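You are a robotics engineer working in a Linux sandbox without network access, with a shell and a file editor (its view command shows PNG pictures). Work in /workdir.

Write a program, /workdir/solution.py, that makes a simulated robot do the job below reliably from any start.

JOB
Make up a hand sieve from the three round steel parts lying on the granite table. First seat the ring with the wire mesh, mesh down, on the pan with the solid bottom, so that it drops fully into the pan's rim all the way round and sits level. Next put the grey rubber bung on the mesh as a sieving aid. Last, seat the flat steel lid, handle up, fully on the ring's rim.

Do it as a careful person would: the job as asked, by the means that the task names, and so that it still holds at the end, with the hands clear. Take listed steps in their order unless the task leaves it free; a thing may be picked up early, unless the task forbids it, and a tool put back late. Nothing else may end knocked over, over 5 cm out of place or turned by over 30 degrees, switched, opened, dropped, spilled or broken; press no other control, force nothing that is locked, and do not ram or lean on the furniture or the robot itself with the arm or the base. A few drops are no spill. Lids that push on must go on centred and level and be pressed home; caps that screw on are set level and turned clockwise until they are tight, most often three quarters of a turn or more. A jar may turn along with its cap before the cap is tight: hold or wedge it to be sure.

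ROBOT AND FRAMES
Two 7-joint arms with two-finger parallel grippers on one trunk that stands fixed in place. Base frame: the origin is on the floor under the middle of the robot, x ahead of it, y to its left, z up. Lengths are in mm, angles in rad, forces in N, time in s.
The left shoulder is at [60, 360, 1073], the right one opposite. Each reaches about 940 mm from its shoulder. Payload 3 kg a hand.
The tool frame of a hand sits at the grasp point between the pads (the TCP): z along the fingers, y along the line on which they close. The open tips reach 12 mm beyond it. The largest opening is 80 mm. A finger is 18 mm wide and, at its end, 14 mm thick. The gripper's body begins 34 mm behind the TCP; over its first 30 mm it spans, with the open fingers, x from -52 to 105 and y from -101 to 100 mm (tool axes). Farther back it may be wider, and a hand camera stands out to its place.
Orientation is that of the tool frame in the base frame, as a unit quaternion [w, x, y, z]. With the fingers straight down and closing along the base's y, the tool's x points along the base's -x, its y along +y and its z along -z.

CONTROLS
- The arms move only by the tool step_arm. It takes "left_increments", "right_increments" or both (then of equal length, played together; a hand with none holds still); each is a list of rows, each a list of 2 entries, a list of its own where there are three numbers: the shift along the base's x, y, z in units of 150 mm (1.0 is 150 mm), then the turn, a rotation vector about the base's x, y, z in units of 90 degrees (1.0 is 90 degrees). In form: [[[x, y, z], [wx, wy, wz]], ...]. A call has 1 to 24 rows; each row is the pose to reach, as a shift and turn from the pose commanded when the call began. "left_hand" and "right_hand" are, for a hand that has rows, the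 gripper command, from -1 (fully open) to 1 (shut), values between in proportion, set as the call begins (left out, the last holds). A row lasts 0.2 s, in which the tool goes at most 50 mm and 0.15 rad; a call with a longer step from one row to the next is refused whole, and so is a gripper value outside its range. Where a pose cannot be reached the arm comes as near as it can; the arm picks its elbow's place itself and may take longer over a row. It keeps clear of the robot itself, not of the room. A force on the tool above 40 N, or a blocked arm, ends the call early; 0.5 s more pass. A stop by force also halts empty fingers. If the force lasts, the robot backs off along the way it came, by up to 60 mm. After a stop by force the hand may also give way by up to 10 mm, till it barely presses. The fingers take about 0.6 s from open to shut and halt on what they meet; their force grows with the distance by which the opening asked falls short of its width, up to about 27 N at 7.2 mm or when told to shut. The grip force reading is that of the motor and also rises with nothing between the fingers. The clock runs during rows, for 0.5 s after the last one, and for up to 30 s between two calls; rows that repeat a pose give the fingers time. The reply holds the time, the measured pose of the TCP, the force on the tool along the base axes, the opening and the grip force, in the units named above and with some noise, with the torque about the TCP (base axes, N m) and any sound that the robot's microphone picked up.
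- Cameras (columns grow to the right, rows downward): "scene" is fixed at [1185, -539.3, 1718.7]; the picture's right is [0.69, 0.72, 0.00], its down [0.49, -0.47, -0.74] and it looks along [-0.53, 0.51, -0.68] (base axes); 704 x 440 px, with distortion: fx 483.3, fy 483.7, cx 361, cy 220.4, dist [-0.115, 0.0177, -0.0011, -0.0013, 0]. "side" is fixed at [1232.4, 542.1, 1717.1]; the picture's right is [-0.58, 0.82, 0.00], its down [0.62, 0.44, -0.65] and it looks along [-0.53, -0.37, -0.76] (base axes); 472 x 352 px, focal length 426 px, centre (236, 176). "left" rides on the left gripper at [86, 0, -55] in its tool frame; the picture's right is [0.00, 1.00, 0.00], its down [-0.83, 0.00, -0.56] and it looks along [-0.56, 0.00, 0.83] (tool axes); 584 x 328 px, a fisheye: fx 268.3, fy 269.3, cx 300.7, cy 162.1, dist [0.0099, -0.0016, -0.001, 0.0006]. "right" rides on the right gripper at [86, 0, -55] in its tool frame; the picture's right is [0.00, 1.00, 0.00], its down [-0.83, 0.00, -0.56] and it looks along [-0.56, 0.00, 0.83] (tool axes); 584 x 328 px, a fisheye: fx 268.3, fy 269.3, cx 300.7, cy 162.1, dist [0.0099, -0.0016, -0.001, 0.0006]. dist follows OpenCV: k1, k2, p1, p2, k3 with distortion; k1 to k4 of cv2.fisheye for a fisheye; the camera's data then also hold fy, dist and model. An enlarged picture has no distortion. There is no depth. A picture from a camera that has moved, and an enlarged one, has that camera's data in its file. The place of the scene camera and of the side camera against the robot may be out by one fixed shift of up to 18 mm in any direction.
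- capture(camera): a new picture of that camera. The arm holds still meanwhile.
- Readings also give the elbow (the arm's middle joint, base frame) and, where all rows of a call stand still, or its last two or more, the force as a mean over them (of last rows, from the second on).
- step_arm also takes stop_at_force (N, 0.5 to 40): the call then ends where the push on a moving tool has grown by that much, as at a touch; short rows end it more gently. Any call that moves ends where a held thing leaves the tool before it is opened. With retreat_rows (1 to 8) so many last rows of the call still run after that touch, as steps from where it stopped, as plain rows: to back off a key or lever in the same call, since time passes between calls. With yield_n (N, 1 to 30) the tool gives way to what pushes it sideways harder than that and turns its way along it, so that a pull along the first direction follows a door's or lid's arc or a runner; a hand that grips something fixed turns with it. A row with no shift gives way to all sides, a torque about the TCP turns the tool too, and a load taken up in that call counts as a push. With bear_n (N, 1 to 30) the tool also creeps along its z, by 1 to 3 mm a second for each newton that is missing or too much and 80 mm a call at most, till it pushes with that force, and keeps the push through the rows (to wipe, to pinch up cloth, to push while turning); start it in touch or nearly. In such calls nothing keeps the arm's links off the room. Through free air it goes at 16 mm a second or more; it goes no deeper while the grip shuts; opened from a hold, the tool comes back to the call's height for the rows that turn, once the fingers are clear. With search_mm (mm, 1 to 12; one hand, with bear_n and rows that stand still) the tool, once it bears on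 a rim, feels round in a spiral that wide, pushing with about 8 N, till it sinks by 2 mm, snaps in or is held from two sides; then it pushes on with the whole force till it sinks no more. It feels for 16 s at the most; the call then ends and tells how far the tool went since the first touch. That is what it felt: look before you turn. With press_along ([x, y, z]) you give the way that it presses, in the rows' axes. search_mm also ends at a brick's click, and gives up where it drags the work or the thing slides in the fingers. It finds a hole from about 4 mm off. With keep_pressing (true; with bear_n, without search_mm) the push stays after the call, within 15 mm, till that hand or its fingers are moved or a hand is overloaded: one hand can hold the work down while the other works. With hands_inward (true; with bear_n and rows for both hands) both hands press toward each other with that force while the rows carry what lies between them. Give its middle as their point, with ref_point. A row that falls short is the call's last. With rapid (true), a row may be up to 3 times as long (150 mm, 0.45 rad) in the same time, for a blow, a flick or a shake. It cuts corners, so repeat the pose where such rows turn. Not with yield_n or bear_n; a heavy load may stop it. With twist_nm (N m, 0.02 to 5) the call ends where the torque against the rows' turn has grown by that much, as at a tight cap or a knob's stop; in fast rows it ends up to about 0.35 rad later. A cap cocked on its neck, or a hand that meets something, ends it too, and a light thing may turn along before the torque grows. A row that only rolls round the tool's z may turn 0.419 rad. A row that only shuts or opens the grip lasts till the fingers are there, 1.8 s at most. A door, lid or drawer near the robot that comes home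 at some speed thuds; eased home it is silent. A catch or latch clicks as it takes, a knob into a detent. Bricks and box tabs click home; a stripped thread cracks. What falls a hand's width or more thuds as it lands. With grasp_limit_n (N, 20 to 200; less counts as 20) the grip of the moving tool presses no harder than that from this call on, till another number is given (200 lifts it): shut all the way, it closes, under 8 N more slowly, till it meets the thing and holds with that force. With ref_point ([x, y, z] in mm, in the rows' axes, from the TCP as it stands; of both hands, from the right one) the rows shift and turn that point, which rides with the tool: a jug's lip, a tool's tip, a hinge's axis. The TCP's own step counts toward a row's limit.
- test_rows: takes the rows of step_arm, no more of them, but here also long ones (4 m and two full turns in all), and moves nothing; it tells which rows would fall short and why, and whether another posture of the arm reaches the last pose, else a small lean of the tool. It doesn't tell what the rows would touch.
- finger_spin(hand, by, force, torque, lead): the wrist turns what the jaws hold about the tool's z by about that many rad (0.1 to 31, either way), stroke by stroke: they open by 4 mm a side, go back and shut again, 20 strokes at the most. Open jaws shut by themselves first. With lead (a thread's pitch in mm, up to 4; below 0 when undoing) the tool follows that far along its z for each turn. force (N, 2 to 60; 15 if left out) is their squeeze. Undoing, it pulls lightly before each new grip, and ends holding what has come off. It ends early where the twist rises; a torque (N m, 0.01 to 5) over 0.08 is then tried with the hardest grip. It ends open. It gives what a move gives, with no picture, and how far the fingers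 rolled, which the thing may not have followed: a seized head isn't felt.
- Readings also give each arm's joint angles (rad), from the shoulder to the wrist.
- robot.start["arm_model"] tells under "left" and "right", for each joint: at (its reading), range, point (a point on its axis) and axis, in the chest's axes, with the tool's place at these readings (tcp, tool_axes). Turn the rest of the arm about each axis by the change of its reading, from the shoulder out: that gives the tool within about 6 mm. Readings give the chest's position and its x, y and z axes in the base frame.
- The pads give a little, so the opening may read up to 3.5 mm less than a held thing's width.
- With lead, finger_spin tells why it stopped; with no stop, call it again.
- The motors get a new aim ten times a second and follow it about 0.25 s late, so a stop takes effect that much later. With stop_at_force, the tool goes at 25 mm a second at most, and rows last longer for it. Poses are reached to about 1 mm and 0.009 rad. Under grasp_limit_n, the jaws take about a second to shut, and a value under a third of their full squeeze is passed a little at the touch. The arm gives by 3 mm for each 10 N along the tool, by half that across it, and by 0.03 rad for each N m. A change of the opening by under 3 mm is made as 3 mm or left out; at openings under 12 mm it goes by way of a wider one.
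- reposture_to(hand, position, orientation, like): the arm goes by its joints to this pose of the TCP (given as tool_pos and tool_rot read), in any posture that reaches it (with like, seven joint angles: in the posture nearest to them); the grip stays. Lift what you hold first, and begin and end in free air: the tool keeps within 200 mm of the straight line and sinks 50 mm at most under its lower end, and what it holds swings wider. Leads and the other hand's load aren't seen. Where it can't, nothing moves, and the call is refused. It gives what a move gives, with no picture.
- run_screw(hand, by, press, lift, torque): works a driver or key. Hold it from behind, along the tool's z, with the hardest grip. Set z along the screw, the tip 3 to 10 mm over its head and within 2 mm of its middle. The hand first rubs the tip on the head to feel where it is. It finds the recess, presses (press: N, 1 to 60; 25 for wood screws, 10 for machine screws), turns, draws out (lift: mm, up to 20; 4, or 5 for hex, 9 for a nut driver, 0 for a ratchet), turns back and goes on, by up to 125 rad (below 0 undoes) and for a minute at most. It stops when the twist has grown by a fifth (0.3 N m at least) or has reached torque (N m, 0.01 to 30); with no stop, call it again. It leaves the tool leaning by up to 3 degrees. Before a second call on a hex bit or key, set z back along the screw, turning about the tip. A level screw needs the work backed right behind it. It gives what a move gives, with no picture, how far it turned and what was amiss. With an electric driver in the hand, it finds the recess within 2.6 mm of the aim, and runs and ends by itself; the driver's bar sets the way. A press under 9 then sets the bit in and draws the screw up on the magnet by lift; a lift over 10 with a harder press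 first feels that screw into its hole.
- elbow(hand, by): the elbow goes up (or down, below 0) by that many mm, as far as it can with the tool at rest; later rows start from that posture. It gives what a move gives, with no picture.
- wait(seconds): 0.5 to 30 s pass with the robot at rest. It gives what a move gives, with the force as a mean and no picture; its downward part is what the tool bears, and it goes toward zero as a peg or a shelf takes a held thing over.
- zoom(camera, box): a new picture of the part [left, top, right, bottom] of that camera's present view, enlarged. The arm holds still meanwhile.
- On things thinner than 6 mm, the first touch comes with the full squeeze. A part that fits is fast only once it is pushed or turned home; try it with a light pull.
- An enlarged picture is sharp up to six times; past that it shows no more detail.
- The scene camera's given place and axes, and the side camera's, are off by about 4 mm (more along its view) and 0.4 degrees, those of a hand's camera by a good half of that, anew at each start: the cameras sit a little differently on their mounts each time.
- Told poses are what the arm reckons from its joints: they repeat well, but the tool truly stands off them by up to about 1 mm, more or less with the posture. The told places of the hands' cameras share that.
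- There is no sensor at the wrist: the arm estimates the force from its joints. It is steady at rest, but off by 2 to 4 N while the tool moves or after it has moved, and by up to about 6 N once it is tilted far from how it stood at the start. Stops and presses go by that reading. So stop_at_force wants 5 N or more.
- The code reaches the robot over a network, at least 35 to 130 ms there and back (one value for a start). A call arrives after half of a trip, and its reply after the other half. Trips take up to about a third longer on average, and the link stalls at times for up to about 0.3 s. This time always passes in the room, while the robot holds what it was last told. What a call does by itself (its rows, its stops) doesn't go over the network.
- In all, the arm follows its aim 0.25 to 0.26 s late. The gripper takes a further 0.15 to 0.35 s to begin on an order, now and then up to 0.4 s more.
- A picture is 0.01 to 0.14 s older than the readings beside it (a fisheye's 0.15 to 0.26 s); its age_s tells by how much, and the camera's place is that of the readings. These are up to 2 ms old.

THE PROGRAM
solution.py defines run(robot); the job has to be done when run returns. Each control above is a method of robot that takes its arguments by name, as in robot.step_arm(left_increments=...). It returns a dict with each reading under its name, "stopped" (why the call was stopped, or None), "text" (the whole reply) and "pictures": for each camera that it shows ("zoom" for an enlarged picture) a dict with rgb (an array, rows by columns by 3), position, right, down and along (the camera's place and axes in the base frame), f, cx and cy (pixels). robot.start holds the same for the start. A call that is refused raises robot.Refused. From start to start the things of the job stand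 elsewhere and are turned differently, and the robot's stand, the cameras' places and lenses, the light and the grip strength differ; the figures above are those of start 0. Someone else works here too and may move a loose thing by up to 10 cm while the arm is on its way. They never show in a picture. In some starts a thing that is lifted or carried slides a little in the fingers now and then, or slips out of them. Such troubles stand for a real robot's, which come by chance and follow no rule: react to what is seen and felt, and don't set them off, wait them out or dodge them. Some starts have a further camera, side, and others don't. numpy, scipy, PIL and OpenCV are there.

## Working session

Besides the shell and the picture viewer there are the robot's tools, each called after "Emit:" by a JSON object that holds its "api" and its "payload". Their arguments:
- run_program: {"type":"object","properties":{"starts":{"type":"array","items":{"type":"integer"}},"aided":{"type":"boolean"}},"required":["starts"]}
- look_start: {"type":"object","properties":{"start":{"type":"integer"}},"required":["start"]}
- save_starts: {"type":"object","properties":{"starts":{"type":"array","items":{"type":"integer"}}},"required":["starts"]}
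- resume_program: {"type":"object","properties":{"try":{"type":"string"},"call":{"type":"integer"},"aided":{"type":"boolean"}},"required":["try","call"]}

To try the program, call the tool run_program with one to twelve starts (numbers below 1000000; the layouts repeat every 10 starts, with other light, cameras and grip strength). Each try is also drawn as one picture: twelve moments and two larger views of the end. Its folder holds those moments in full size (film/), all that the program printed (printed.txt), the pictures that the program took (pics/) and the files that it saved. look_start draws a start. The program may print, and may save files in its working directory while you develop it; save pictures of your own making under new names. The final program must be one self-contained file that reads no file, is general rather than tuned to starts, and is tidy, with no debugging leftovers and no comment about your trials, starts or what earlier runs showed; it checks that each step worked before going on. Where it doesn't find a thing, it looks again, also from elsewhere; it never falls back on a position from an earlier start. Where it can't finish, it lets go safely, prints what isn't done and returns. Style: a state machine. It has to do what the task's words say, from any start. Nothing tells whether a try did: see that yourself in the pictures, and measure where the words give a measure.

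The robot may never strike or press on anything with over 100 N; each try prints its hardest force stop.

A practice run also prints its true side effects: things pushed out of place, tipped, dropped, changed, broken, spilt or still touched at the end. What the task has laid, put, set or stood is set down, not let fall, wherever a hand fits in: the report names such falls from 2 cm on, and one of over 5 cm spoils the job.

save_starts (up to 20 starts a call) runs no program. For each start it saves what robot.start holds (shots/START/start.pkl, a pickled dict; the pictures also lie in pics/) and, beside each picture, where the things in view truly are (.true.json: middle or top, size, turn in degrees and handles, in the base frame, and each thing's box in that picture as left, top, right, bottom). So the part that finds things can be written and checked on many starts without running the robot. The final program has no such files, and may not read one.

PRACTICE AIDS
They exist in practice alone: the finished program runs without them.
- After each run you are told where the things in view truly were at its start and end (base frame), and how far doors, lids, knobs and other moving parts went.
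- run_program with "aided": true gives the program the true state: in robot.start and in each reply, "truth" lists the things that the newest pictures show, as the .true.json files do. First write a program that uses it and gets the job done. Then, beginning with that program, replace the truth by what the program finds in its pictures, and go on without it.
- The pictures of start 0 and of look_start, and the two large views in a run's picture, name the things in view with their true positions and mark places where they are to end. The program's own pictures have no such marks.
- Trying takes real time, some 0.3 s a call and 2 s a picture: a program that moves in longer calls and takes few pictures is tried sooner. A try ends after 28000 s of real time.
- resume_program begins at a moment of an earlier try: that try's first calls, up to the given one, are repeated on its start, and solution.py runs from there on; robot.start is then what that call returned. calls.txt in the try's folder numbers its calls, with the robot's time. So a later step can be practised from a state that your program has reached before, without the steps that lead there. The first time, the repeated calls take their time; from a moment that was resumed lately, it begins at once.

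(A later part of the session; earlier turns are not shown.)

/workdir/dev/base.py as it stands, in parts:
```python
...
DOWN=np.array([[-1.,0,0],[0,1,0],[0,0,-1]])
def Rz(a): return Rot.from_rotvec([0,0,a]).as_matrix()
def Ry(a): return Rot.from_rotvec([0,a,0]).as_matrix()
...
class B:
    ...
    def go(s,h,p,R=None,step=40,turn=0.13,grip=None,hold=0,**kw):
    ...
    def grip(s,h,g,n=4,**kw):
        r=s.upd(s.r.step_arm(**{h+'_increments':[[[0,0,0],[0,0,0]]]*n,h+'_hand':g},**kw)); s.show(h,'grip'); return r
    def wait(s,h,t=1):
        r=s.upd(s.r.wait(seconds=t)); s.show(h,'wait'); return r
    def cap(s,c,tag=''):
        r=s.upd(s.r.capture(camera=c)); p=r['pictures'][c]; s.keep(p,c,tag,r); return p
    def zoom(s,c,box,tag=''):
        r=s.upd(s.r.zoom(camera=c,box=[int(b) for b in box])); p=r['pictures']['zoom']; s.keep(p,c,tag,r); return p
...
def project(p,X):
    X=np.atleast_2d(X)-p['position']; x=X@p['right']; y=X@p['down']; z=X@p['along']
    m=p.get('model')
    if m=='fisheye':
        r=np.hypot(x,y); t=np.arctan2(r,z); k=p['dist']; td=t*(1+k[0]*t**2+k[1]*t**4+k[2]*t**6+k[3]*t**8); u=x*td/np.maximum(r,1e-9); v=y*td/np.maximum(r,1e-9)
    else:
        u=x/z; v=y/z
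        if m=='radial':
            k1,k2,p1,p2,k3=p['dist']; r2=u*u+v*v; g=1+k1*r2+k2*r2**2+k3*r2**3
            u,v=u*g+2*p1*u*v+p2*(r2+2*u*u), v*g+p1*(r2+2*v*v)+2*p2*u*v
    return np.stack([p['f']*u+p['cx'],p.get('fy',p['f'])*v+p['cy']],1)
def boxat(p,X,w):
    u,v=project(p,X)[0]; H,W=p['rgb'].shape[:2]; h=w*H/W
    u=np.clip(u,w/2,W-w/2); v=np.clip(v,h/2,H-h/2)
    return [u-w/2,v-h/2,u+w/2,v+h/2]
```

View /workdir/v/a.png

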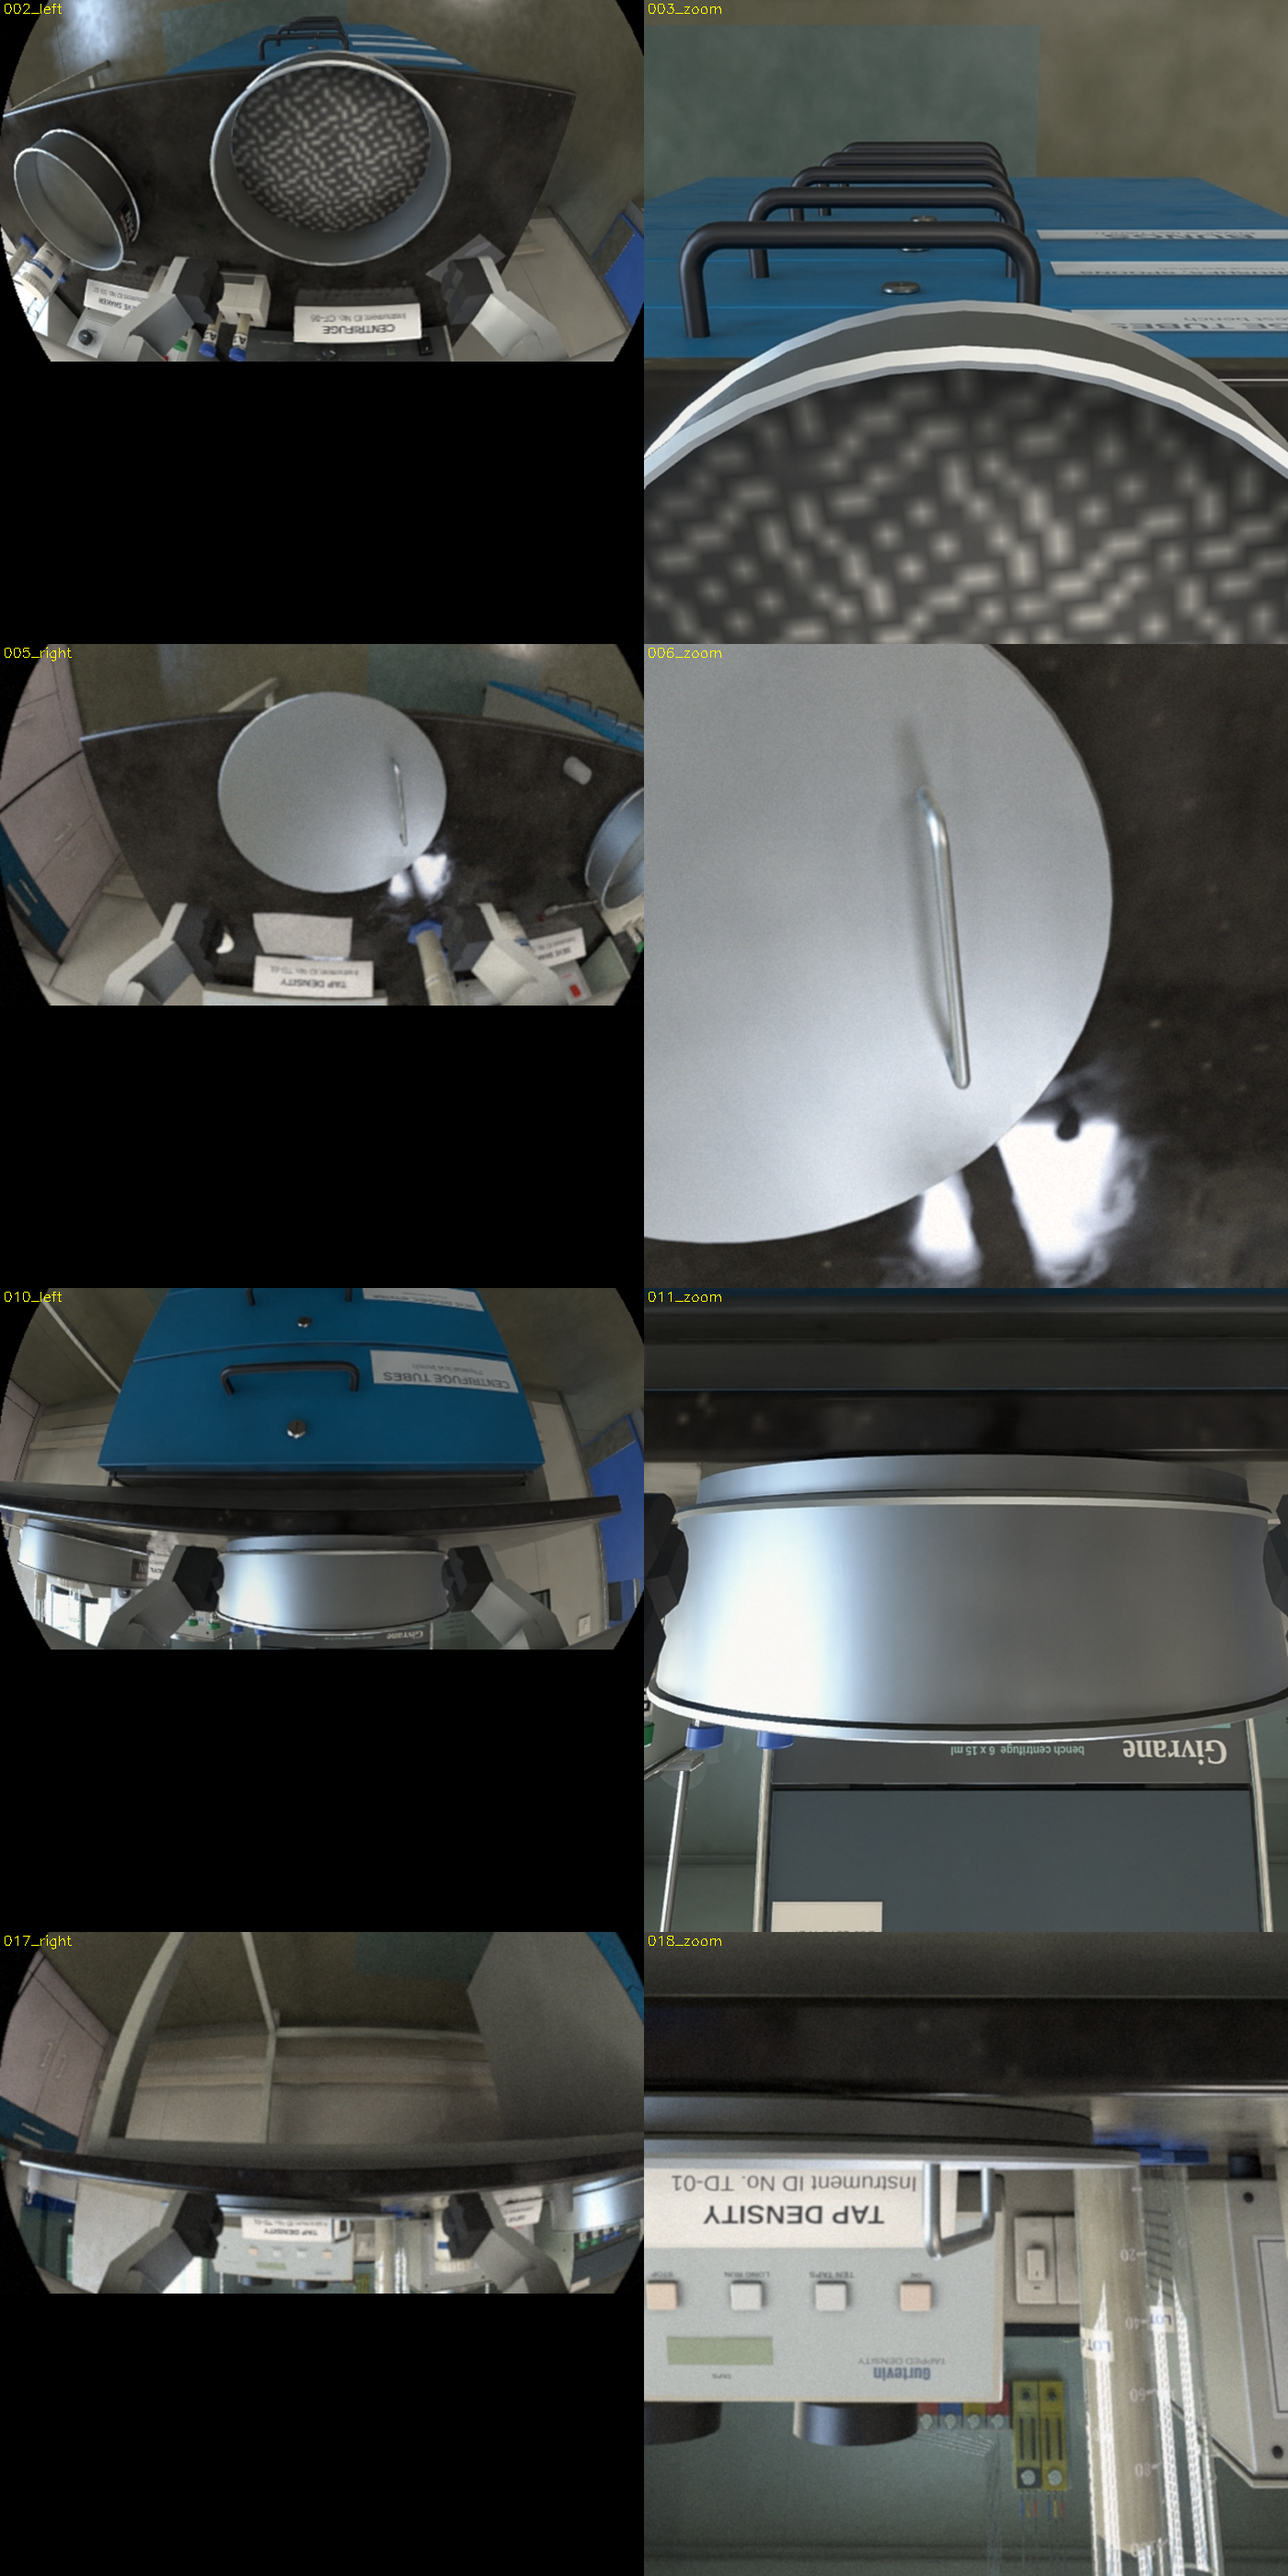

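View /workdir/v/b.png

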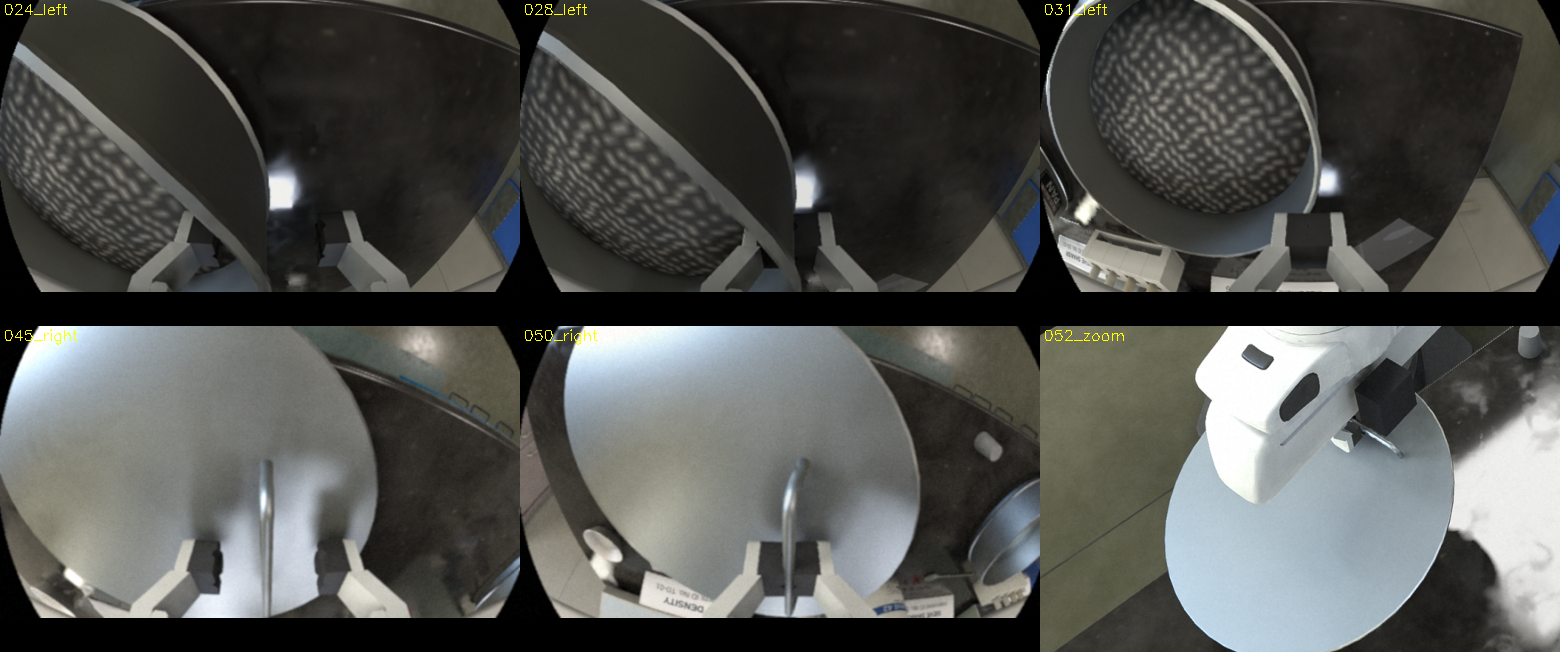

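```bash
cd /workdir; ls runs/002_start0/film; sed -n 20,36p runs/002_start0/calls.txt | cut -c1-200; python3 -c "import cv2; print(cv2.imread('runs/002_start0/film.png').shape)"
```

```text
00_0s.png
01_6s.png
02_17s.png
03_22s.png
04_30s.png
05_36s.png
06_41s.png
07_48s.png
08_54s.png
09_60s.png
10_65s.png
11_65s.png
20 23.7 s capture
21 25.3 s wait
22 27.1 s step_arm
23 27.2 s capture
24 28.6 s step_arm
25 30.2 s wait
26 30.3 s capture
27 30.4 s capture
28 30.5 s zoom
29 36.1 s wait
30 36.2 s capture
31 37.9 s step_arm
32 40.1 s step_arm
33 41.5 s step_arm
34 43.8 s step_arm
35 46.4 s step_arm
36 48.0 s wait
(1000, 1280, 3)
```

View /workdir/runs/002_start0/film.png

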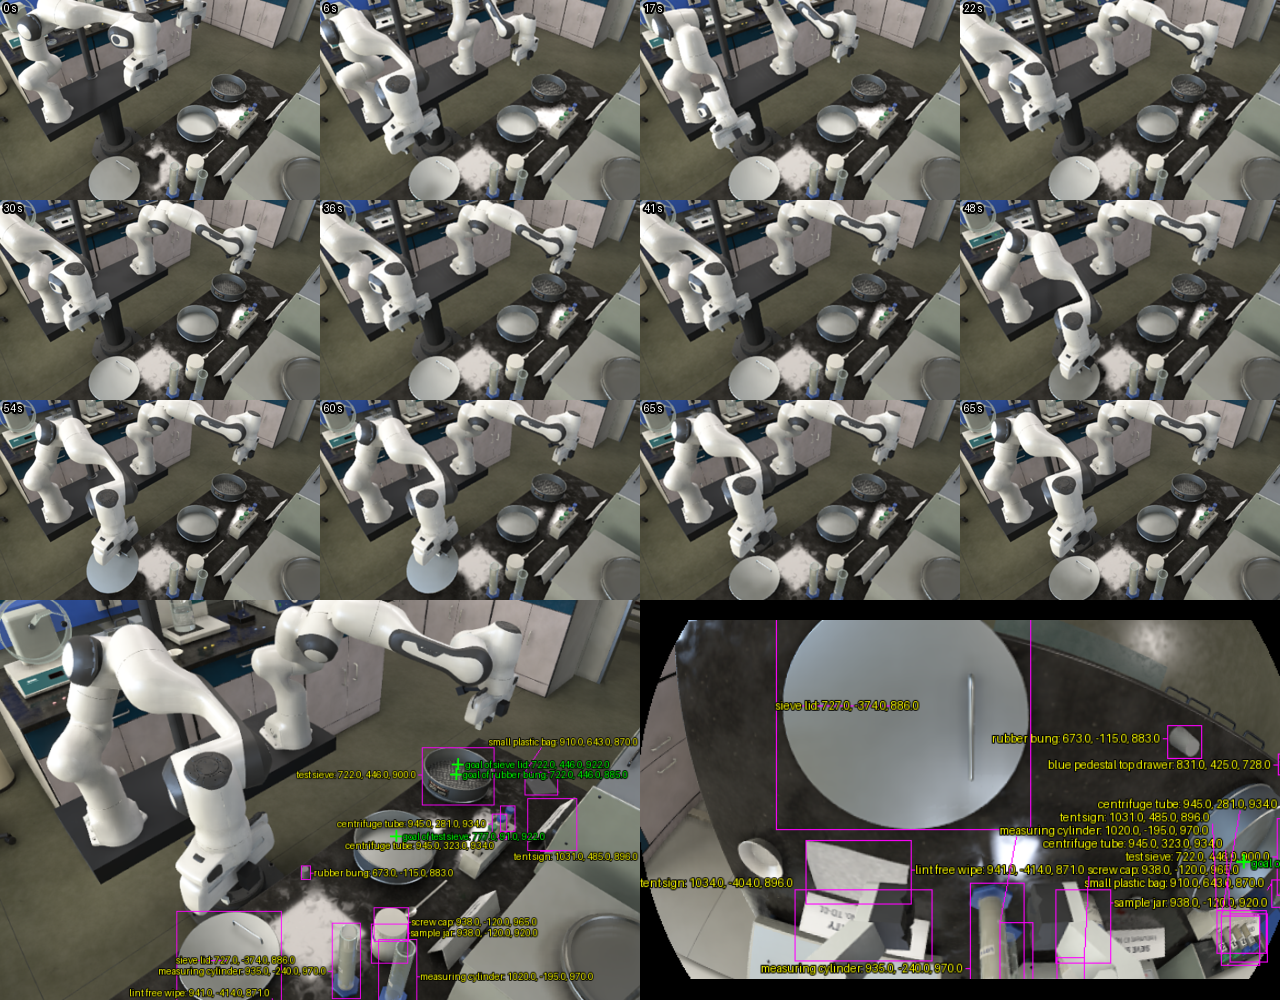

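```bash
cd /workdir; cat > dev/e2.py <<'EOF'
def run(robot):
    b=B(robot); T=b.truth
    def tr(n):
        b.cap('scene'); t=T[n]; print('   TRUE',t['centre'],t['yaw'],t['tilt'],t['foot_top_z'])
    for z in (899,908,918):
        ring=np.array(T['test sieve']['centre'])
        g=ring+[0,-100,0]
        b.go('left',[g[0],g[1],1000],DOWN,grip=0)
        b.go('left',[g[0],g[1],z],DOWN,step=20,stop_at_force=15)
        b.grip('left',1,n=6)
        for dz in (5,10,20,30,45,60):
            r=b.go('left',[g[0],g[1],z+dz],DOWN,step=5)
            tr('test sieve')
            if r['stopped']: break
            if dz==20:
                p=b.cap('left'); p=b.cap('side'); b.zoom('side',boxat(p,[g[0],g[1],z+dz],80))
        if not r['stopped']:
            b.wait('left',4); tr('test sieve')
            b.go('left',[g[0],g[1],z],DOWN,step=10,stop_at_force=10)
        b.grip('left',0)
        b.go('left',[g[0],g[1],1000],DOWN); tr('test sieve')
EOF
cat dev/base.py dev/e2.py > solution.py
```

```text
(no output)
```

Emit:
{"api": "run_program", "payload": {"starts": [1], "aided": true}}

```text
start 1: the program ran to its end; ended at 77 s after 72 calls; force stops 0; side effects: none; picture: runs/003_start1/film.png
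truly, at the start (base frame, mm): test sieve middle [750.0, 388.0, 900.0], turned 52.0 degrees; pan sieve rim top [754.0, 18.0, 922.0], turned 84.0 degrees; rubber bung middle [784.0, -171.0, 883.0], turned -138.0 degrees; sieve lid middle [770.0, -320.0, 886.0], turned 180.0 degrees; 850 micron sieve rim top [750.0, 388.0, 922.0], turned -32.0 degrees; receiver pan middle [754.0, 18.0, 900.0], turned 104.0 degrees; screw cap middle [938.0, -120.0, 965.0], turned -97.0 degrees; measuring cylinder middle [935.0, -240.0, 970.0], turned -86.0 degrees; sample jar middle [938.0, -120.0, 920.0], turned -97.0 degrees
truly, at the end (base frame, mm): test sieve middle [772.0, 324.0, 900.0], turned 51.0 degrees; pan sieve rim top [754.0, 18.0, 922.0], turned 84.0 degrees; rubber bung middle [784.0, -171.0, 883.0], turned -138.0 degrees; sieve lid middle [770.0, -320.0, 886.0], turned 180.0 degrees; 850 micron sieve rim top [772.0, 324.0, 922.0], turned -33.0 degrees; centrifuge tube middle [945.0, 239.0, 934.0], turned -92.0 degrees; centrifuge tube middle [945.0, 197.0, 934.0], turned -87.0 degrees; centrifuge tube middle [945.0, 281.0, 934.0], turned -98.0 degrees; tube rack middle [945.0, 260.0, 900.0], turned -90.0 degrees; centrifuge tube middle [945.0, 323.0, 934.0], turned -93.0 degrees; receiver pan middle [754.0, 18.0, 900.0], turned 104.0 degrees; lab spoon middle [920.0, 44.0, 872.0], turned -92.0 degrees; centrifuge speed knob middle [1062.0, 360.0, 973.0], turned to 0.0 degrees (shut 0.0, open 210.0); sieve shaker power switch middle [1097.0, 128.0, 972.0], turned to -7.0 degrees (shut -7.0, open 7.0); tent sign middle [1034.0, 35.0, 896.0], turned -90.0 degrees; blue pedestal top drawer middle [831.0, 425.0, 728.0], slid to 0.0 (shut 0.0, open 400.0)
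truly, parts that move: blue pedestal top drawer slides from 0 (shut) to 400 (open) mm: 0 at the start, 0 to 0 on the way, 0 at the end; centrifuge speed knob turns from 0 (shut) to 210 (open) degrees: 0 at the start, 0 to 0 on the way, 0 at the end; centrifuge timer knob turns from 0 (shut) to 120 (open) degrees: 0 at the start, 0 to 0 on the way, 0 at the end; blue pedestal second drawer slides from 0 (shut) to 400 (open) mm: 0 at the start, 0 to 0 on the way, 0 at the end; sieve shaker power switch turns from -7 (shut) to 7 (open) degrees: -7 at the start, -7 to -7 on the way, -7 at the end
 326.0, 958.0] 51.0 1 [926.0, 990.0]
go left t 49.1 [770.4, 228.7, 908.3] [-0.001, 0.0, 1.0, 0.004] F [0.2, 0.0, -3.2] M [-0.29, -0.07, 0.16] w 3.9 22.4 stop None
grip left t 50.9 [770.4, 228.7, 908.3] [-0.002, 0.0, 1.0, 0.004] F [0.3, 0.3, -1.0] M [-0.11, 0.1, 0.12] w 39.9 0.1 stop None
go left t 52.2 [769.4, 229.7, 1000.7] [0.001, 0.0, 1.0, -0.001] F [1.0, -1.3, -0.1] M [0.09, 0.07, 0.02] w 39.9 0.1 stop None
   TRUE [773.0, 326.0, 900.0] 51.0 0 [870.0, 930.0]
go left t 53.1 [773.0, 225.5, 999.2] [0.001, 0.0, 1.0, -0.001] F [0.8, -0.4, 1.2] M [-0.05, 0.22, 0.02] w 39.9 0.0 stop None
go left t 56.9 [773.5, 225.9, 918.6] [0.001, 0.0, 1.0, -0.001] F [-0.1, 1.8, 1.0] M [-0.3, -0.05, 0.13] w 39.9 0.0 stop None
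grip left t 59.0 [773.6, 226.3, 917.7] [-0.001, 0.0, 1.0, 0.0] F [-0.4, 0.5, 1.2] M [-0.2, -0.19, 0.18] w 3.9 21.8 stop None
go left t 60.0 [773.4, 226.1, 922.1] [-0.001, 0.0, 1.0, -0.003] F [0.5, 0.6, -3.7] M [-0.31, 0.04, 0.03] w 3.9 21.7 stop None
   TRUE [773.0, 323.0, 903.0] 51.0 1 [871.0, 935.0]
go left t 61.1 [772.7, 225.8, 929.7] [0.004, 0.0, 1.0, 0.001] F [-0.2, 0.9, -4.0] M [-0.47, -0.14, -0.01] w 3.9 22.1 stop None
   TRUE [772.0, 323.0, 912.0] 51.0 1 [881.0, 943.0]
go left t 62.1 [772.8, 226.4, 936.9] [-0.003, 0.0, 1.0, 0.003] F [0.7, -0.9, -3.8] M [-0.32, 0.07, 0.02] w 3.9 21.7 stop None
   TRUE [772.0, 323.0, 919.0] 51.0 0 [889.0, 950.0]
go left t 63.6 [772.4, 225.7, 948.4] [0.0, 0.0, 1.0, 0.0] F [-0.4, 1.0, -2.4] M [-0.54, -0.1, 0.07] w 3.9 21.8 stop None
   TRUE [772.0, 323.0, 930.0] 51.0 0 [899.0, 961.0]
go left t 64.9 [774.0, 225.9, 963.4] [0.0, 0.0, 1.0, 0.0] F [-0.1, -1.8, -3.5] M [-0.2, -0.03, 0.12] w 3.9 21.8 stop None
   TRUE [773.0, 323.0, 945.0] 51.0 0 [914.0, 976.0]
go left t 66.1 [772.5, 225.9, 978.0] [0.0, 0.0, 1.0, 0.0] F [-1.2, -1.0, -2.8] M [-0.23, -0.16, 0.04] w 3.9 21.6 stop None
   TRUE [772.0, 323.0, 960.0] 51.0 1 [928.0, 991.0]
wait left t 70.8 [772.5, 226.0, 977.9] [0.0, 0.0, 1.0, 0.0] F [-1.2, -1.0, -2.8] M [-0.23, -0.16, 0.04] w 3.9 21.7 stop None
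   TRUE [772.0, 323.0, 959.0] 51.0 1 [928.0, 991.0]
go left t 73.8 [773.0, 226.5, 918.0] [0.0, 0.0, 1.0, 0.002] F [0.6, 0.3, -1.8] M [-0.28, -0.01, 0.07] w 3.9 21.8 stop None
grip left t 75.6 [773.0, 226.5, 918.0] [0.0, 0.0, 1.0, 0.001] F [0.2, -0.5, 0.4] M [0.05, -0.04, 0.06] w 39.9 0.1 stop None
go left t 76.8 [773.0, 225.7, 1000.0] [0.0, 0.0, 1.0, 0.002] F [-0.7, -1.4, 0.2] M [0.13, -0.13, -0.02] w 39.9 0.1 stop None
   TRUE [772.0, 324.0, 900.0] 51.0 0 [870.0, 930.0]
```

```bash
cd /workdir; cut -c1-220 runs/003_start1/printed.txt | head -38; ls runs/003_start1/pics/*zoom.png
```

```text
go left t 2.0 [750.3, 288.2, 1000.7] [-0.002, -0.003, 1.0, -0.001] F [-0.8, -0.9, 0.4] M [0.13, -0.13, -0.02] w 40.0 0.0 stop None
go left t 6.6 [749.7, 288.0, 898.4] [0.002, 0.002, 1.0, 0.002] F [0.6, -0.1, 1.4] M [-0.07, 0.08, 0.22] w 40.0 0.2 stop None
grip left t 8.8 [749.7, 288.0, 898.2] [0.002, 0.002, 1.0, 0.002] F [0.7, -0.1, 1.2] M [-0.05, 0.09, 0.22] w 0.0 17.4 stop None
go left t 9.8 [750.0, 288.1, 904.1] [-0.002, 0.002, 1.0, -0.001] F [-1.7, -0.4, -0.8] M [0.05, -0.2, -0.02] w 0.0 17.0 stop None
   TRUE [770.0, 329.0, 900.0] 53.0 0 [870.0, 930.0]
go left t 10.6 [750.0, 287.9, 909.3] [0.003, -0.002, 1.0, -0.001] F [-0.2, 0.0, -0.2] M [0.02, -0.14, -0.05] w 0.0 17.5 stop None
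   TRUE [770.0, 329.0, 900.0] 53.0 0 [870.0, 930.0]
go left t 11.7 [749.8, 288.6, 919.0] [0.0, -0.001, 1.0, 0.003] F [0.3, -0.8, -1.7] M [0.12, -0.02, 0.0] w 0.0 17.0 stop None
   TRUE [770.0, 329.0, 900.0] 53.0 0 [870.0, 930.0]
go left t 13.1 [750.5, 287.4, 928.8] [-0.001, 0.002, 1.0, -0.002] F [-0.6, -0.9, -0.9] M [0.18, -0.14, 0.06] w 0.0 17.5 stop None
   TRUE [770.0, 329.0, 900.0] 53.0 0 [870.0, 930.0]
go left t 14.6 [749.8, 287.6, 944.1] [-0.001, 0.002, 1.0, -0.002] F [-0.2, -2.0, -1.2] M [0.03, -0.05, -0.1] w 0.0 17.2 stop None
   TRUE [770.0, 329.0, 900.0] 53.0 0 [870.0, 930.0]
go left t 15.8 [749.9, 288.5, 958.6] [0.003, -0.003, 1.0, 0.001] F [-1.2, -0.5, -0.2] M [-0.02, -0.05, 0.04] w 0.0 16.7 stop None
   TRUE [770.0, 329.0, 900.0] 53.0 0 [870.0, 930.0]
wait left t 20.5 [749.7, 288.5, 958.6] [0.003, -0.003, 1.0, 0.001] F [-1.4, -0.5, 0.1] M [-0.03, -0.06, 0.03] w 0.0 16.9 stop None
   TRUE [770.0, 329.0, 900.0] 53.0 0 [870.0, 930.0]
go left t 23.5 [749.8, 288.1, 899.1] [-0.002, 0.002, 1.0, -0.002] F [-0.1, 0.2, -0.5] M [-0.09, 0.01, 0.07] w 0.0 17.4 stop None
grip left t 25.5 [750.1, 287.9, 899.2] [-0.003, 0.002, 1.0, 0.001] F [0.7, 0.0, -1.5] M [-0.07, -0.01, 0.15] w 40.0 0.1 stop None
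go left t 26.6 [749.8, 288.3, 1000.4] [0.002, -0.001, 1.0, 0.0] F [0.0, -0.4, 1.5] M [0.12, 0.01, 0.03] w 40.0 0.2 stop None
   TRUE [770.0, 329.0, 900.0] 53.0 0 [870.0, 930.0]
go left t 27.7 [770.4, 229.5, 1000.2] [0.002, -0.002, 1.0, 0.001] F [0.6, -0.4, 0.5] M [-0.01, 0.21, -0.02] w 40.0 0.1 stop None
go left t 32.0 [769.9, 228.5, 907.7] [-0.003, 0.003, 1.0, -0.003] F [2.6, -0.2, 0.4] M [-0.02, 0.16, 0.09] w 40.0 0.0 stop None
grip left t 34.3 [769.9, 228.6, 907.8] [-0.002, 0.003, 1.0, -0.002] F [2.6, -0.6, 2.6] M [0.17, 0.44, 0.11] w 3.9 22.1 stop None
go left t 35.3 [769.5, 228.4, 911.9] [-0.002, 0.0, 1.0, -0.003] F [0.8, -0.9, -4.7] M [-0.15, 0.04, -0.1] w 3.9 22.0 stop None
   TRUE [772.0, 326.0, 903.0] 51.0 1 [871.0, 934.0]
go left t 36.4 [770.5, 229.1, 918.9] [0.002, 0.0, 1.0, 0.001] F [0.7, 0.5, -2.9] M [-0.45, 0.05, -0.08] w 3.9 21.8 stop None
   TRUE [773.0, 326.0, 910.0] 51.0 1 [879.0, 941.0]
go left t 37.4 [770.3, 229.3, 927.5] [-0.003, 0.0, 1.0, 0.004] F [-0.4, -1.1, -3.3] M [-0.14, -0.02, -0.03] w 3.9 22.1 stop None
   TRUE [772.0, 326.0, 919.0] 51.0 0 [889.0, 950.0]
go left t 39.0 [769.5, 228.1, 938.3] [0.0, 0.0, 1.0, 0.002] F [0.5, -0.2, -3.5] M [-0.23, 0.01, -0.02] w 3.9 22.0 stop None
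   TRUE [772.0, 326.0, 930.0] 51.0 0 [899.0, 960.0]
go left t 40.2 [770.2, 229.7, 953.6] [0.002, 0.0, 1.0, -0.003] F [0.5, 1.4, -4.5] M [-0.53, 0.07, 0.05] w 3.9 21.8 stop None
   TRUE [773.0, 327.0, 944.0] 51.0 1 [912.0, 976.0]
go left t 41.5 [769.7, 229.0, 967.1] [0.001, 0.0, 1.0, -0.003] F [2.9, -1.6, -4.7] M [-0.26, 0.27, 0.08] w 3.9 22.1 stop None
   TRUE [772.0, 326.0, 958.0] 51.0 1 [926.0, 990.0]
wait left t 46.1 [769.7, 229.0, 967.1] [0.001, 0.0, 1.0, -0.003] F [2.7, -1.6, -4.6] M [-0.26, 0.26, 0.09] w 3.9 22.0 stop None
   TRUE [772.0, 326.0, 958.0] 51.0 1 [926.0, 990.0]
runs/003_start1/pics/013_zoom.png
runs/003_start1/pics/039_zoom.png
runs/003_start1/pics/065_zoom.png
```

```bash
cd /workdir; cat > dev/e3.py <<'EOF'
def campose(b,h,C,pitch,yaw=0):
    R=Rz(yaw)@Ry(-pitch)@DOWN
    return np.array(C,float)-R@np.array([86,0,-55.]),R
def run(robot):
    b=B(robot); T=b.truth
    ring=np.array(T['test sieve']['centre']); lid=np.array(T['sieve lid']['centre']); pan=np.array(T['receiver pan']['centre']); bung=np.array(T['rubber bung']['centre'])
    hd=np.array(T['sieve lid']['handles'][0])
    def zs(h,X,w,tag):
        u,v=project(p,X)[0]
        b.zoom(h,[u-w/2,v-w/2,u+w/2,v+w/2],tag)
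    # top-down
    b.go('left',*campose(b,'left',[ring[0]-30,ring[1],1150],-0.45),grip=1)
    p=b.cap('left','ringtop'); zs('left',ring+[0,100,30],60,'rt1'); zs('left',ring+[0,-100,30],60,'rt2'); zs('left',ring+[0,0,30],280,'rt3')
    b.go('left',*campose(b,'left',[ring[0]-300,ring[1],1100],0))
    b.go('left',*campose(b,'left',[ring[0]-290,ring[1],905],0.97))
    p=b.cap('left','ringside'); zs('left',ring+[-30,95,0],80,'rs1'); zs('left',ring+[-30,-95,0],80,'rs2')
    b.go('left',*campose(b,'left',[ring[0]-300,ring[1],1100],0))
    b.go('left',*campose(b,'left',[pan[0]-30,pan[1]+30,1150],-0.3))
    p=b.cap('left','pantop'); zs('left',pan+[0,100,30],60,'pt1'); zs('left',pan+[0,-100,30],60,'pt2'); zs('left',pan+[0,0,30],280,'pt3')
    b.go('left',[500,350,1200],DOWN)
    b.go('right',*campose(b,'right',[lid[0]-30,lid[1],1120],-0.45),grip=1)
    p=b.cap('right','lidtop'); zs('right',lid,280,'lt'); zs('right',hd,130,'lt2')
    b.go('right',*campose(b,'right',[lid[0]-300,lid[1],1100],0))
    b.go('right',*campose(b,'right',[lid[0]-290,lid[1],882],0.97))
    p=b.cap('right','lidside'); zs('right',lid+[-30,95,0],60,'ls1'); zs('right',lid+[-30,-95,0],60,'ls2'); zs('right',hd,120,'ls3')
    b.go('right',*campose(b,'right',[lid[0]-290,bung[1]-20,885],0.97))
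    p=b.cap('right','bungside'); zs('right',bung,60,'bs'); zs('right',pan+[-30,-95,0],80,'ps')
    b.go('right',*campose(b,'right',[lid[0]-300,bung[1],1100],0))
EOF
cat dev/base.py dev/e3.py > solution.py
```

```text
(no output)
```

Emit:
{"api": "run_program", "payload": {"starts": [2], "aided": true}}

```text
start 2: the program crashed; ended at 16 s after 16 calls; force stops 0; side effects: none; picture: runs/004_start2/film.png
truly, at the start (base frame, mm): test sieve middle [693.0, 327.0, 900.0], turned -70.0 degrees; pan sieve rim top [693.0, 8.0, 922.0], turned 164.0 degrees; rubber bung middle [701.0, -255.0, 883.0], turned -178.0 degrees; sieve lid middle [715.0, -404.0, 886.0], turned -95.0 degrees; 850 micron sieve rim top [693.0, 327.0, 922.0], turned -154.0 degrees; receiver pan middle [693.0, 8.0, 900.0], turned -176.0 degrees; screw cap middle [888.0, -170.0, 965.0], turned -97.0 degrees; centrifuge tube middle [895.0, 231.0, 934.0], turned -98.0 degrees; centrifuge tube middle [895.0, 273.0, 934.0], turned -93.0 degrees; centrifuge tube middle [895.0, 189.0, 934.0], turned -92.0 degrees
truly, at the end (base frame, mm): test sieve middle [693.0, 327.0, 900.0], turned -70.0 degrees; pan sieve rim top [693.0, 8.0, 922.0], turned 164.0 degrees; rubber bung middle [701.0, -255.0, 883.0], turned -178.0 degrees; sieve lid middle [715.0, -404.0, 886.0], turned -95.0 degrees; 850 micron sieve rim top [693.0, 327.0, 922.0], turned -154.0 degrees; receiver pan middle [693.0, 8.0, 900.0], turned -176.0 degrees; centrifuge tube middle [895.0, 147.0, 934.0], turned -87.0 degrees; centrifuge tube middle [895.0, 189.0, 934.0], turned -92.0 degrees; lab spoon middle [870.0, -5.0, 872.0], turned -92.0 degrees; centrifuge tube middle [895.0, 231.0, 934.0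], turned -98.0 degrees; tube rack middle [895.0, 210.0, 900.0], turned -90.0 degrees; screw cap middle [888.0, -170.0, 965.0], turned -97.0 degrees; centrifuge tube middle [895.0, 273.0, 934.0], turned -93.0 degrees; sample jar middle [888.0, -170.0, 920.0], turned -97.0 degrees; tent sign middle [984.0, -15.0, 896.0], turned -90.0 degrees; sieve shaker power switch middle [1046.0, 78.0, 972.0], turned to -7.0 degrees (shut -7.0, open 7.0)
truly, parts that move: centrifuge speed knob turns from 0 (shut) to 210 (open) degrees: 0 at the start, 0 to 0 on the way, 0 at the end; centrifuge timer knob turns from 0 (shut) to 120 (open) degrees: 0 at the start, 0 to 0 on the way, 0 at the end; blue pedestal top drawer slides from 0 (shut) to 400 (open) mm: 0 at the start, 0 to 0 on the way, 0 at the end; blue pedestal second drawer slides from 0 (shut) to 400 (open) mm: 0 at the start, 0 to 0 on the way, 0 at the end; sieve shaker power switch turns from -7 (shut) to 7 (open) degrees: -7 at the start, -7 to -7 on the way, -7 at the end
go left t 2.6 [716.3, 327.1, 1063.4] [-0.223, 0.0, 0.975, 0.001] F [1.8, 1.7, 0.3] M [-0.19, -0.05, -0.03] w 0.0 19.4 stop None
go left t 5.1 [478.7, 326.6, 1045.0] [0.003, 0.0, 1.0, -0.002] F [1.1, -0.9, -1.2] M [0.12, 0.11, -0.08] w 0.0 19.5 stop None
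go left t 9.1 [497.1, 327.9, 945.0] [0.465, -0.001, 0.885, 0.001] F [-0.8, 2.1, 2.6] M [0.04, 0.57, -0.39] w 0.0 19.3 stop None
go left t 12.4 [480.2, 325.9, 1044.0] [-0.003, 0.0, 1.0, 0.002] F [-0.1, 1.6, -1.8] M [-0.19, 0.03, 0.04] w 0.0 19.6 stop None
go left t 15.6 [711.5, 57.9, 1070.6] [-0.138, 0.001, 0.99, -0.003] F [-0.6, 1.4, -0.3] M [-0.18, -0.04, -0.07] w 0.0 19.9 stop None
Traceback (most recent call last):
  File "solution.py", line 85, in run
    p=b.cap('left','pantop'); zs('left',pan+[0,100,30],60,'pt1'); zs('left',pan+[0,-100,30],60,'pt2'); zs('left',pan+[0,0,30],280,'pt3')
                                                                                                       ~~^^^^^^^^^^^^^^^^^^^^^^^^^^^^^^^
  File "solution.py", line 76, in zs
    b.zoom(h,[u-w/2,v-w/2,u+w/2,v+w/2],tag)
    ~~~~~~^^^^^^^^^^^^^^^^^^^^^^^^^^^^^^^^^
  File "solution.py", line 48, in zoom
    r=s.upd(s.r.zoom(camera=c,box=[int(b) for b in box])); p=r['pictures']['zoom']; s.keep(p,c,tag,r); return p
            ~~~~~~~~^^^^^^^^^^^^^^^^^^^^^^^^^^^^^^^^^^^^
Refused: -4 is not a number from 0 to 328
```

```bash
cd /workdir; sed -i 's|b.zoom(h,\[u-w/2,v-w/2,u+w/2,v+w/2\],tag)|u=np.clip(u,w/2,584-w/2); v=np.clip(v,w/2,328-w/2); b.zoom(h,[u-w/2,v-w/2,u+w/2,v+w/2],tag)|' dev/e3.py; cat dev/base.py dev/e3.py > solution.py
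```

```text
(no output)
```

Emit:
{"api": "run_program", "payload": {"starts": [2], "aided": true}}

```text
start 2: the program ran to its end; ended at 35 s after 32 calls; force stops 0; side effects: none; picture: runs/005_start2/film.png
truly, at the start (base frame, mm): test sieve middle [693.0, 327.0, 900.0], turned -70.0 degrees; pan sieve rim top [693.0, 8.0, 922.0], turned 164.0 degrees; rubber bung middle [701.0, -255.0, 883.0], turned -178.0 degrees; sieve lid middle [715.0, -404.0, 886.0], turned -95.0 degrees; 850 micron sieve rim top [693.0, 327.0, 922.0], turned -154.0 degrees; receiver pan middle [693.0, 8.0, 900.0], turned -176.0 degrees; screw cap middle [888.0, -170.0, 965.0], turned -97.0 degrees; centrifuge tube middle [895.0, 231.0, 934.0], turned -98.0 degrees; centrifuge tube middle [895.0, 273.0, 934.0], turned -93.0 degrees; centrifuge tube middle [895.0, 189.0, 934.0], turned -92.0 degrees
truly, at the end (base frame, mm): test sieve middle [693.0, 327.0, 900.0], turned -70.0 degrees; pan sieve rim top [693.0, 8.0, 922.0], turned 164.0 degrees; rubber bung middle [701.0, -255.0, 883.0], turned -178.0 degrees; sieve lid middle [715.0, -404.0, 886.0], turned -95.0 degrees; 850 micron sieve rim top [693.0, 327.0, 922.0], turned -154.0 degrees; receiver pan middle [693.0, 8.0, 900.0], turned -176.0 degrees; measuring cylinder middle [885.0, -290.0, 970.0], turned -86.0 degrees; screw cap middle [888.0, -170.0, 965.0], turned -97.0 degrees; sample jar middle [888.0, -170.0, 920.0], turned -97.0 degrees
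truly, parts that move: centrifuge speed knob turns from 0 (shut) to 210 (open) degrees: 0 at the start, 0 to 0 on the way, 0 at the end; centrifuge timer knob turns from 0 (shut) to 120 (open) degrees: 0 at the start, 0 to 0 on the way, 0 at the end; blue pedestal top drawer slides from 0 (shut) to 400 (open) mm: 0 at the start, 0 to 0 on the way, 0 at the end; blue pedestal second drawer slides from 0 (shut) to 400 (open) mm: 0 at the start, 0 to 0 on the way, 0 at the end; sieve shaker power switch turns from -7 (shut) to 7 (open) degrees: -7 at the start, -7 to -7 on the way, -7 at the end; tapped density tester on button slides from 0 (shut) to 2 (open) mm: -0 at the start, -0 to -0 on the way, -0 at the end; tapped density tester ten taps button slides from 0 (shut) to 2 (open) mm: -0 at the start, -0 to -0 on the way, -0 at the end; sieve shaker amplitude knob turns from 0 (shut) to 180 (open) degrees: 0 at the start, 0 to 0 on the way, 0 at the end
go left t 2.6 [716.3, 327.1, 1063.4] [-0.223, 0.0, 0.975, 0.001] F [1.8, 1.7, 0.3] M [-0.19, -0.05, -0.03] w 0.0 19.4 stop None
go left t 5.9 [479.7, 327.2, 1044.4] [-0.001, 0.0, 1.0, -0.003] F [0.2, 2.5, -0.1] M [-0.34, -0.01, 0.0] w 0.0 19.5 stop None
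go left t 10.7 [496.6, 327.0, 944.8] [0.467, 0.0, 0.884, 0.003] F [0.1, 1.0, 2.5] M [0.01, 0.64, -0.33] w 0.0 19.6 stop None
go left t 13.3 [478.1, 326.7, 1045.1] [0.003, -0.002, 1.0, 0.001] F [0.3, 1.0, 1.3] M [-0.1, 0.12, -0.12] w 0.0 19.3 stop None
go left t 16.5 [710.8, 59.6, 1070.5] [-0.141, 0.003, 0.99, -0.002] F [-0.1, 2.1, 0.2] M [-0.21, -0.01, 0.03] w 0.0 19.6 stop None
go left t 20.1 [500.0, 350.7, 1198.2] [0.001, -0.001, 1.0, 0.0] F [0.2, 0.3, 1.0] M [-0.14, 0.03, -0.24] w 0.0 19.7 stop None
go right t 22.9 [738.5, -404.2, 1033.1] [-0.223, -0.001, 0.975, -0.001] F [-0.1, -0.6, -1.9] M [0.04, 0.14, -0.15] w 0.0 24.4 stop None
go right t 25.5 [500.5, -403.2, 1045.3] [0.002, 0.001, 1.0, 0.001] F [3.0, 0.3, -1.1] M [0.06, 0.36, 0.06] w 0.0 23.8 stop None
go right t 29.8 [519.2, -404.7, 921.6] [0.464, 0.002, 0.886, -0.001] F [1.7, -2.6, 3.1] M [0.09, 0.58, 0.48] w 0.0 24.3 stop None
go right t 31.8 [518.9, -274.4, 924.9] [0.468, -0.002, 0.884, 0.0] F [1.7, -1.9, 1.9] M [0.01, 0.46, 0.51] w 0.0 24.2 stop None
go right t 35.1 [500.7, -256.0, 1045.0] [0.0, 0.0, 1.0, 0.001] F [0.1, 0.2, -0.1] M [0.1, -0.1, -0.11] w 0.0 24.4 stop None
```

```bash
cd /workdir; cat > dev/geo.py <<'EOF'
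import pickle,sys,cv2,numpy as np
sys.path.insert(0,'dev')
from base import *
S=pickle.load(open('runs/005_start2/shots.pkl','rb'))
D={s['tag']:s['pic'] for s in S}
ims=[]
for t in ['rt1','rs1','rs2','pt3','ls1','ls3','lt2','bs','ps']:
    p=D[t]; i=p['rgb'][:,:,::-1].copy(); print(t,p['position'],p['f'],p['cx'],p['cy'],i.shape)
    i=cv2.resize(i,(500,500),interpolation=cv2.INTER_AREA); i=(255*(i/255.)**0.7).astype(np.uint8); cv2.putText(i,t,(3,14),0,.5,(0,255,255),1); ims.append(i)
cv2.imwrite('v/a.png',np.vstack([np.hstack(ims[r:r+3]) for r in (0,3,6)]))
EOF
python3 dev/geo.py
```

```text
rt1 [ 663.3  327.  1149.5] 2144.1 -687.8 328.3 (584, 584, 3)
rs1 [403.4 327.2 904.6] 1692.1 -340.3 327.9 (584, 584, 3)
rs2 [403.5 327.1 904.6] 1682.8 938.3 320.4 (584, 584, 3)
pt3 [ 643.7   60.2 1146.5] 397.0 440.6 350.3 (584, 584, 3)
ls1 [ 425.  -404.   882.9] 2178.6 -520.0 248.5 (584, 584, 3)
ls3 [ 424.9 -404.2  882.9] 1244.9 260.2 183.0 (584, 584, 3)
lt2 [ 684.4 -403.5 1119.9] 1064.6 267.1 623.6 (584, 584, 3)
bs [ 425.5 -274.8  884.9] 2178.6 148.4 317.9 (584, 584, 3)
ps [ 425.1 -275.3  884.8] 1161.9 -657.0 212.0 (584, 584, 3)
```

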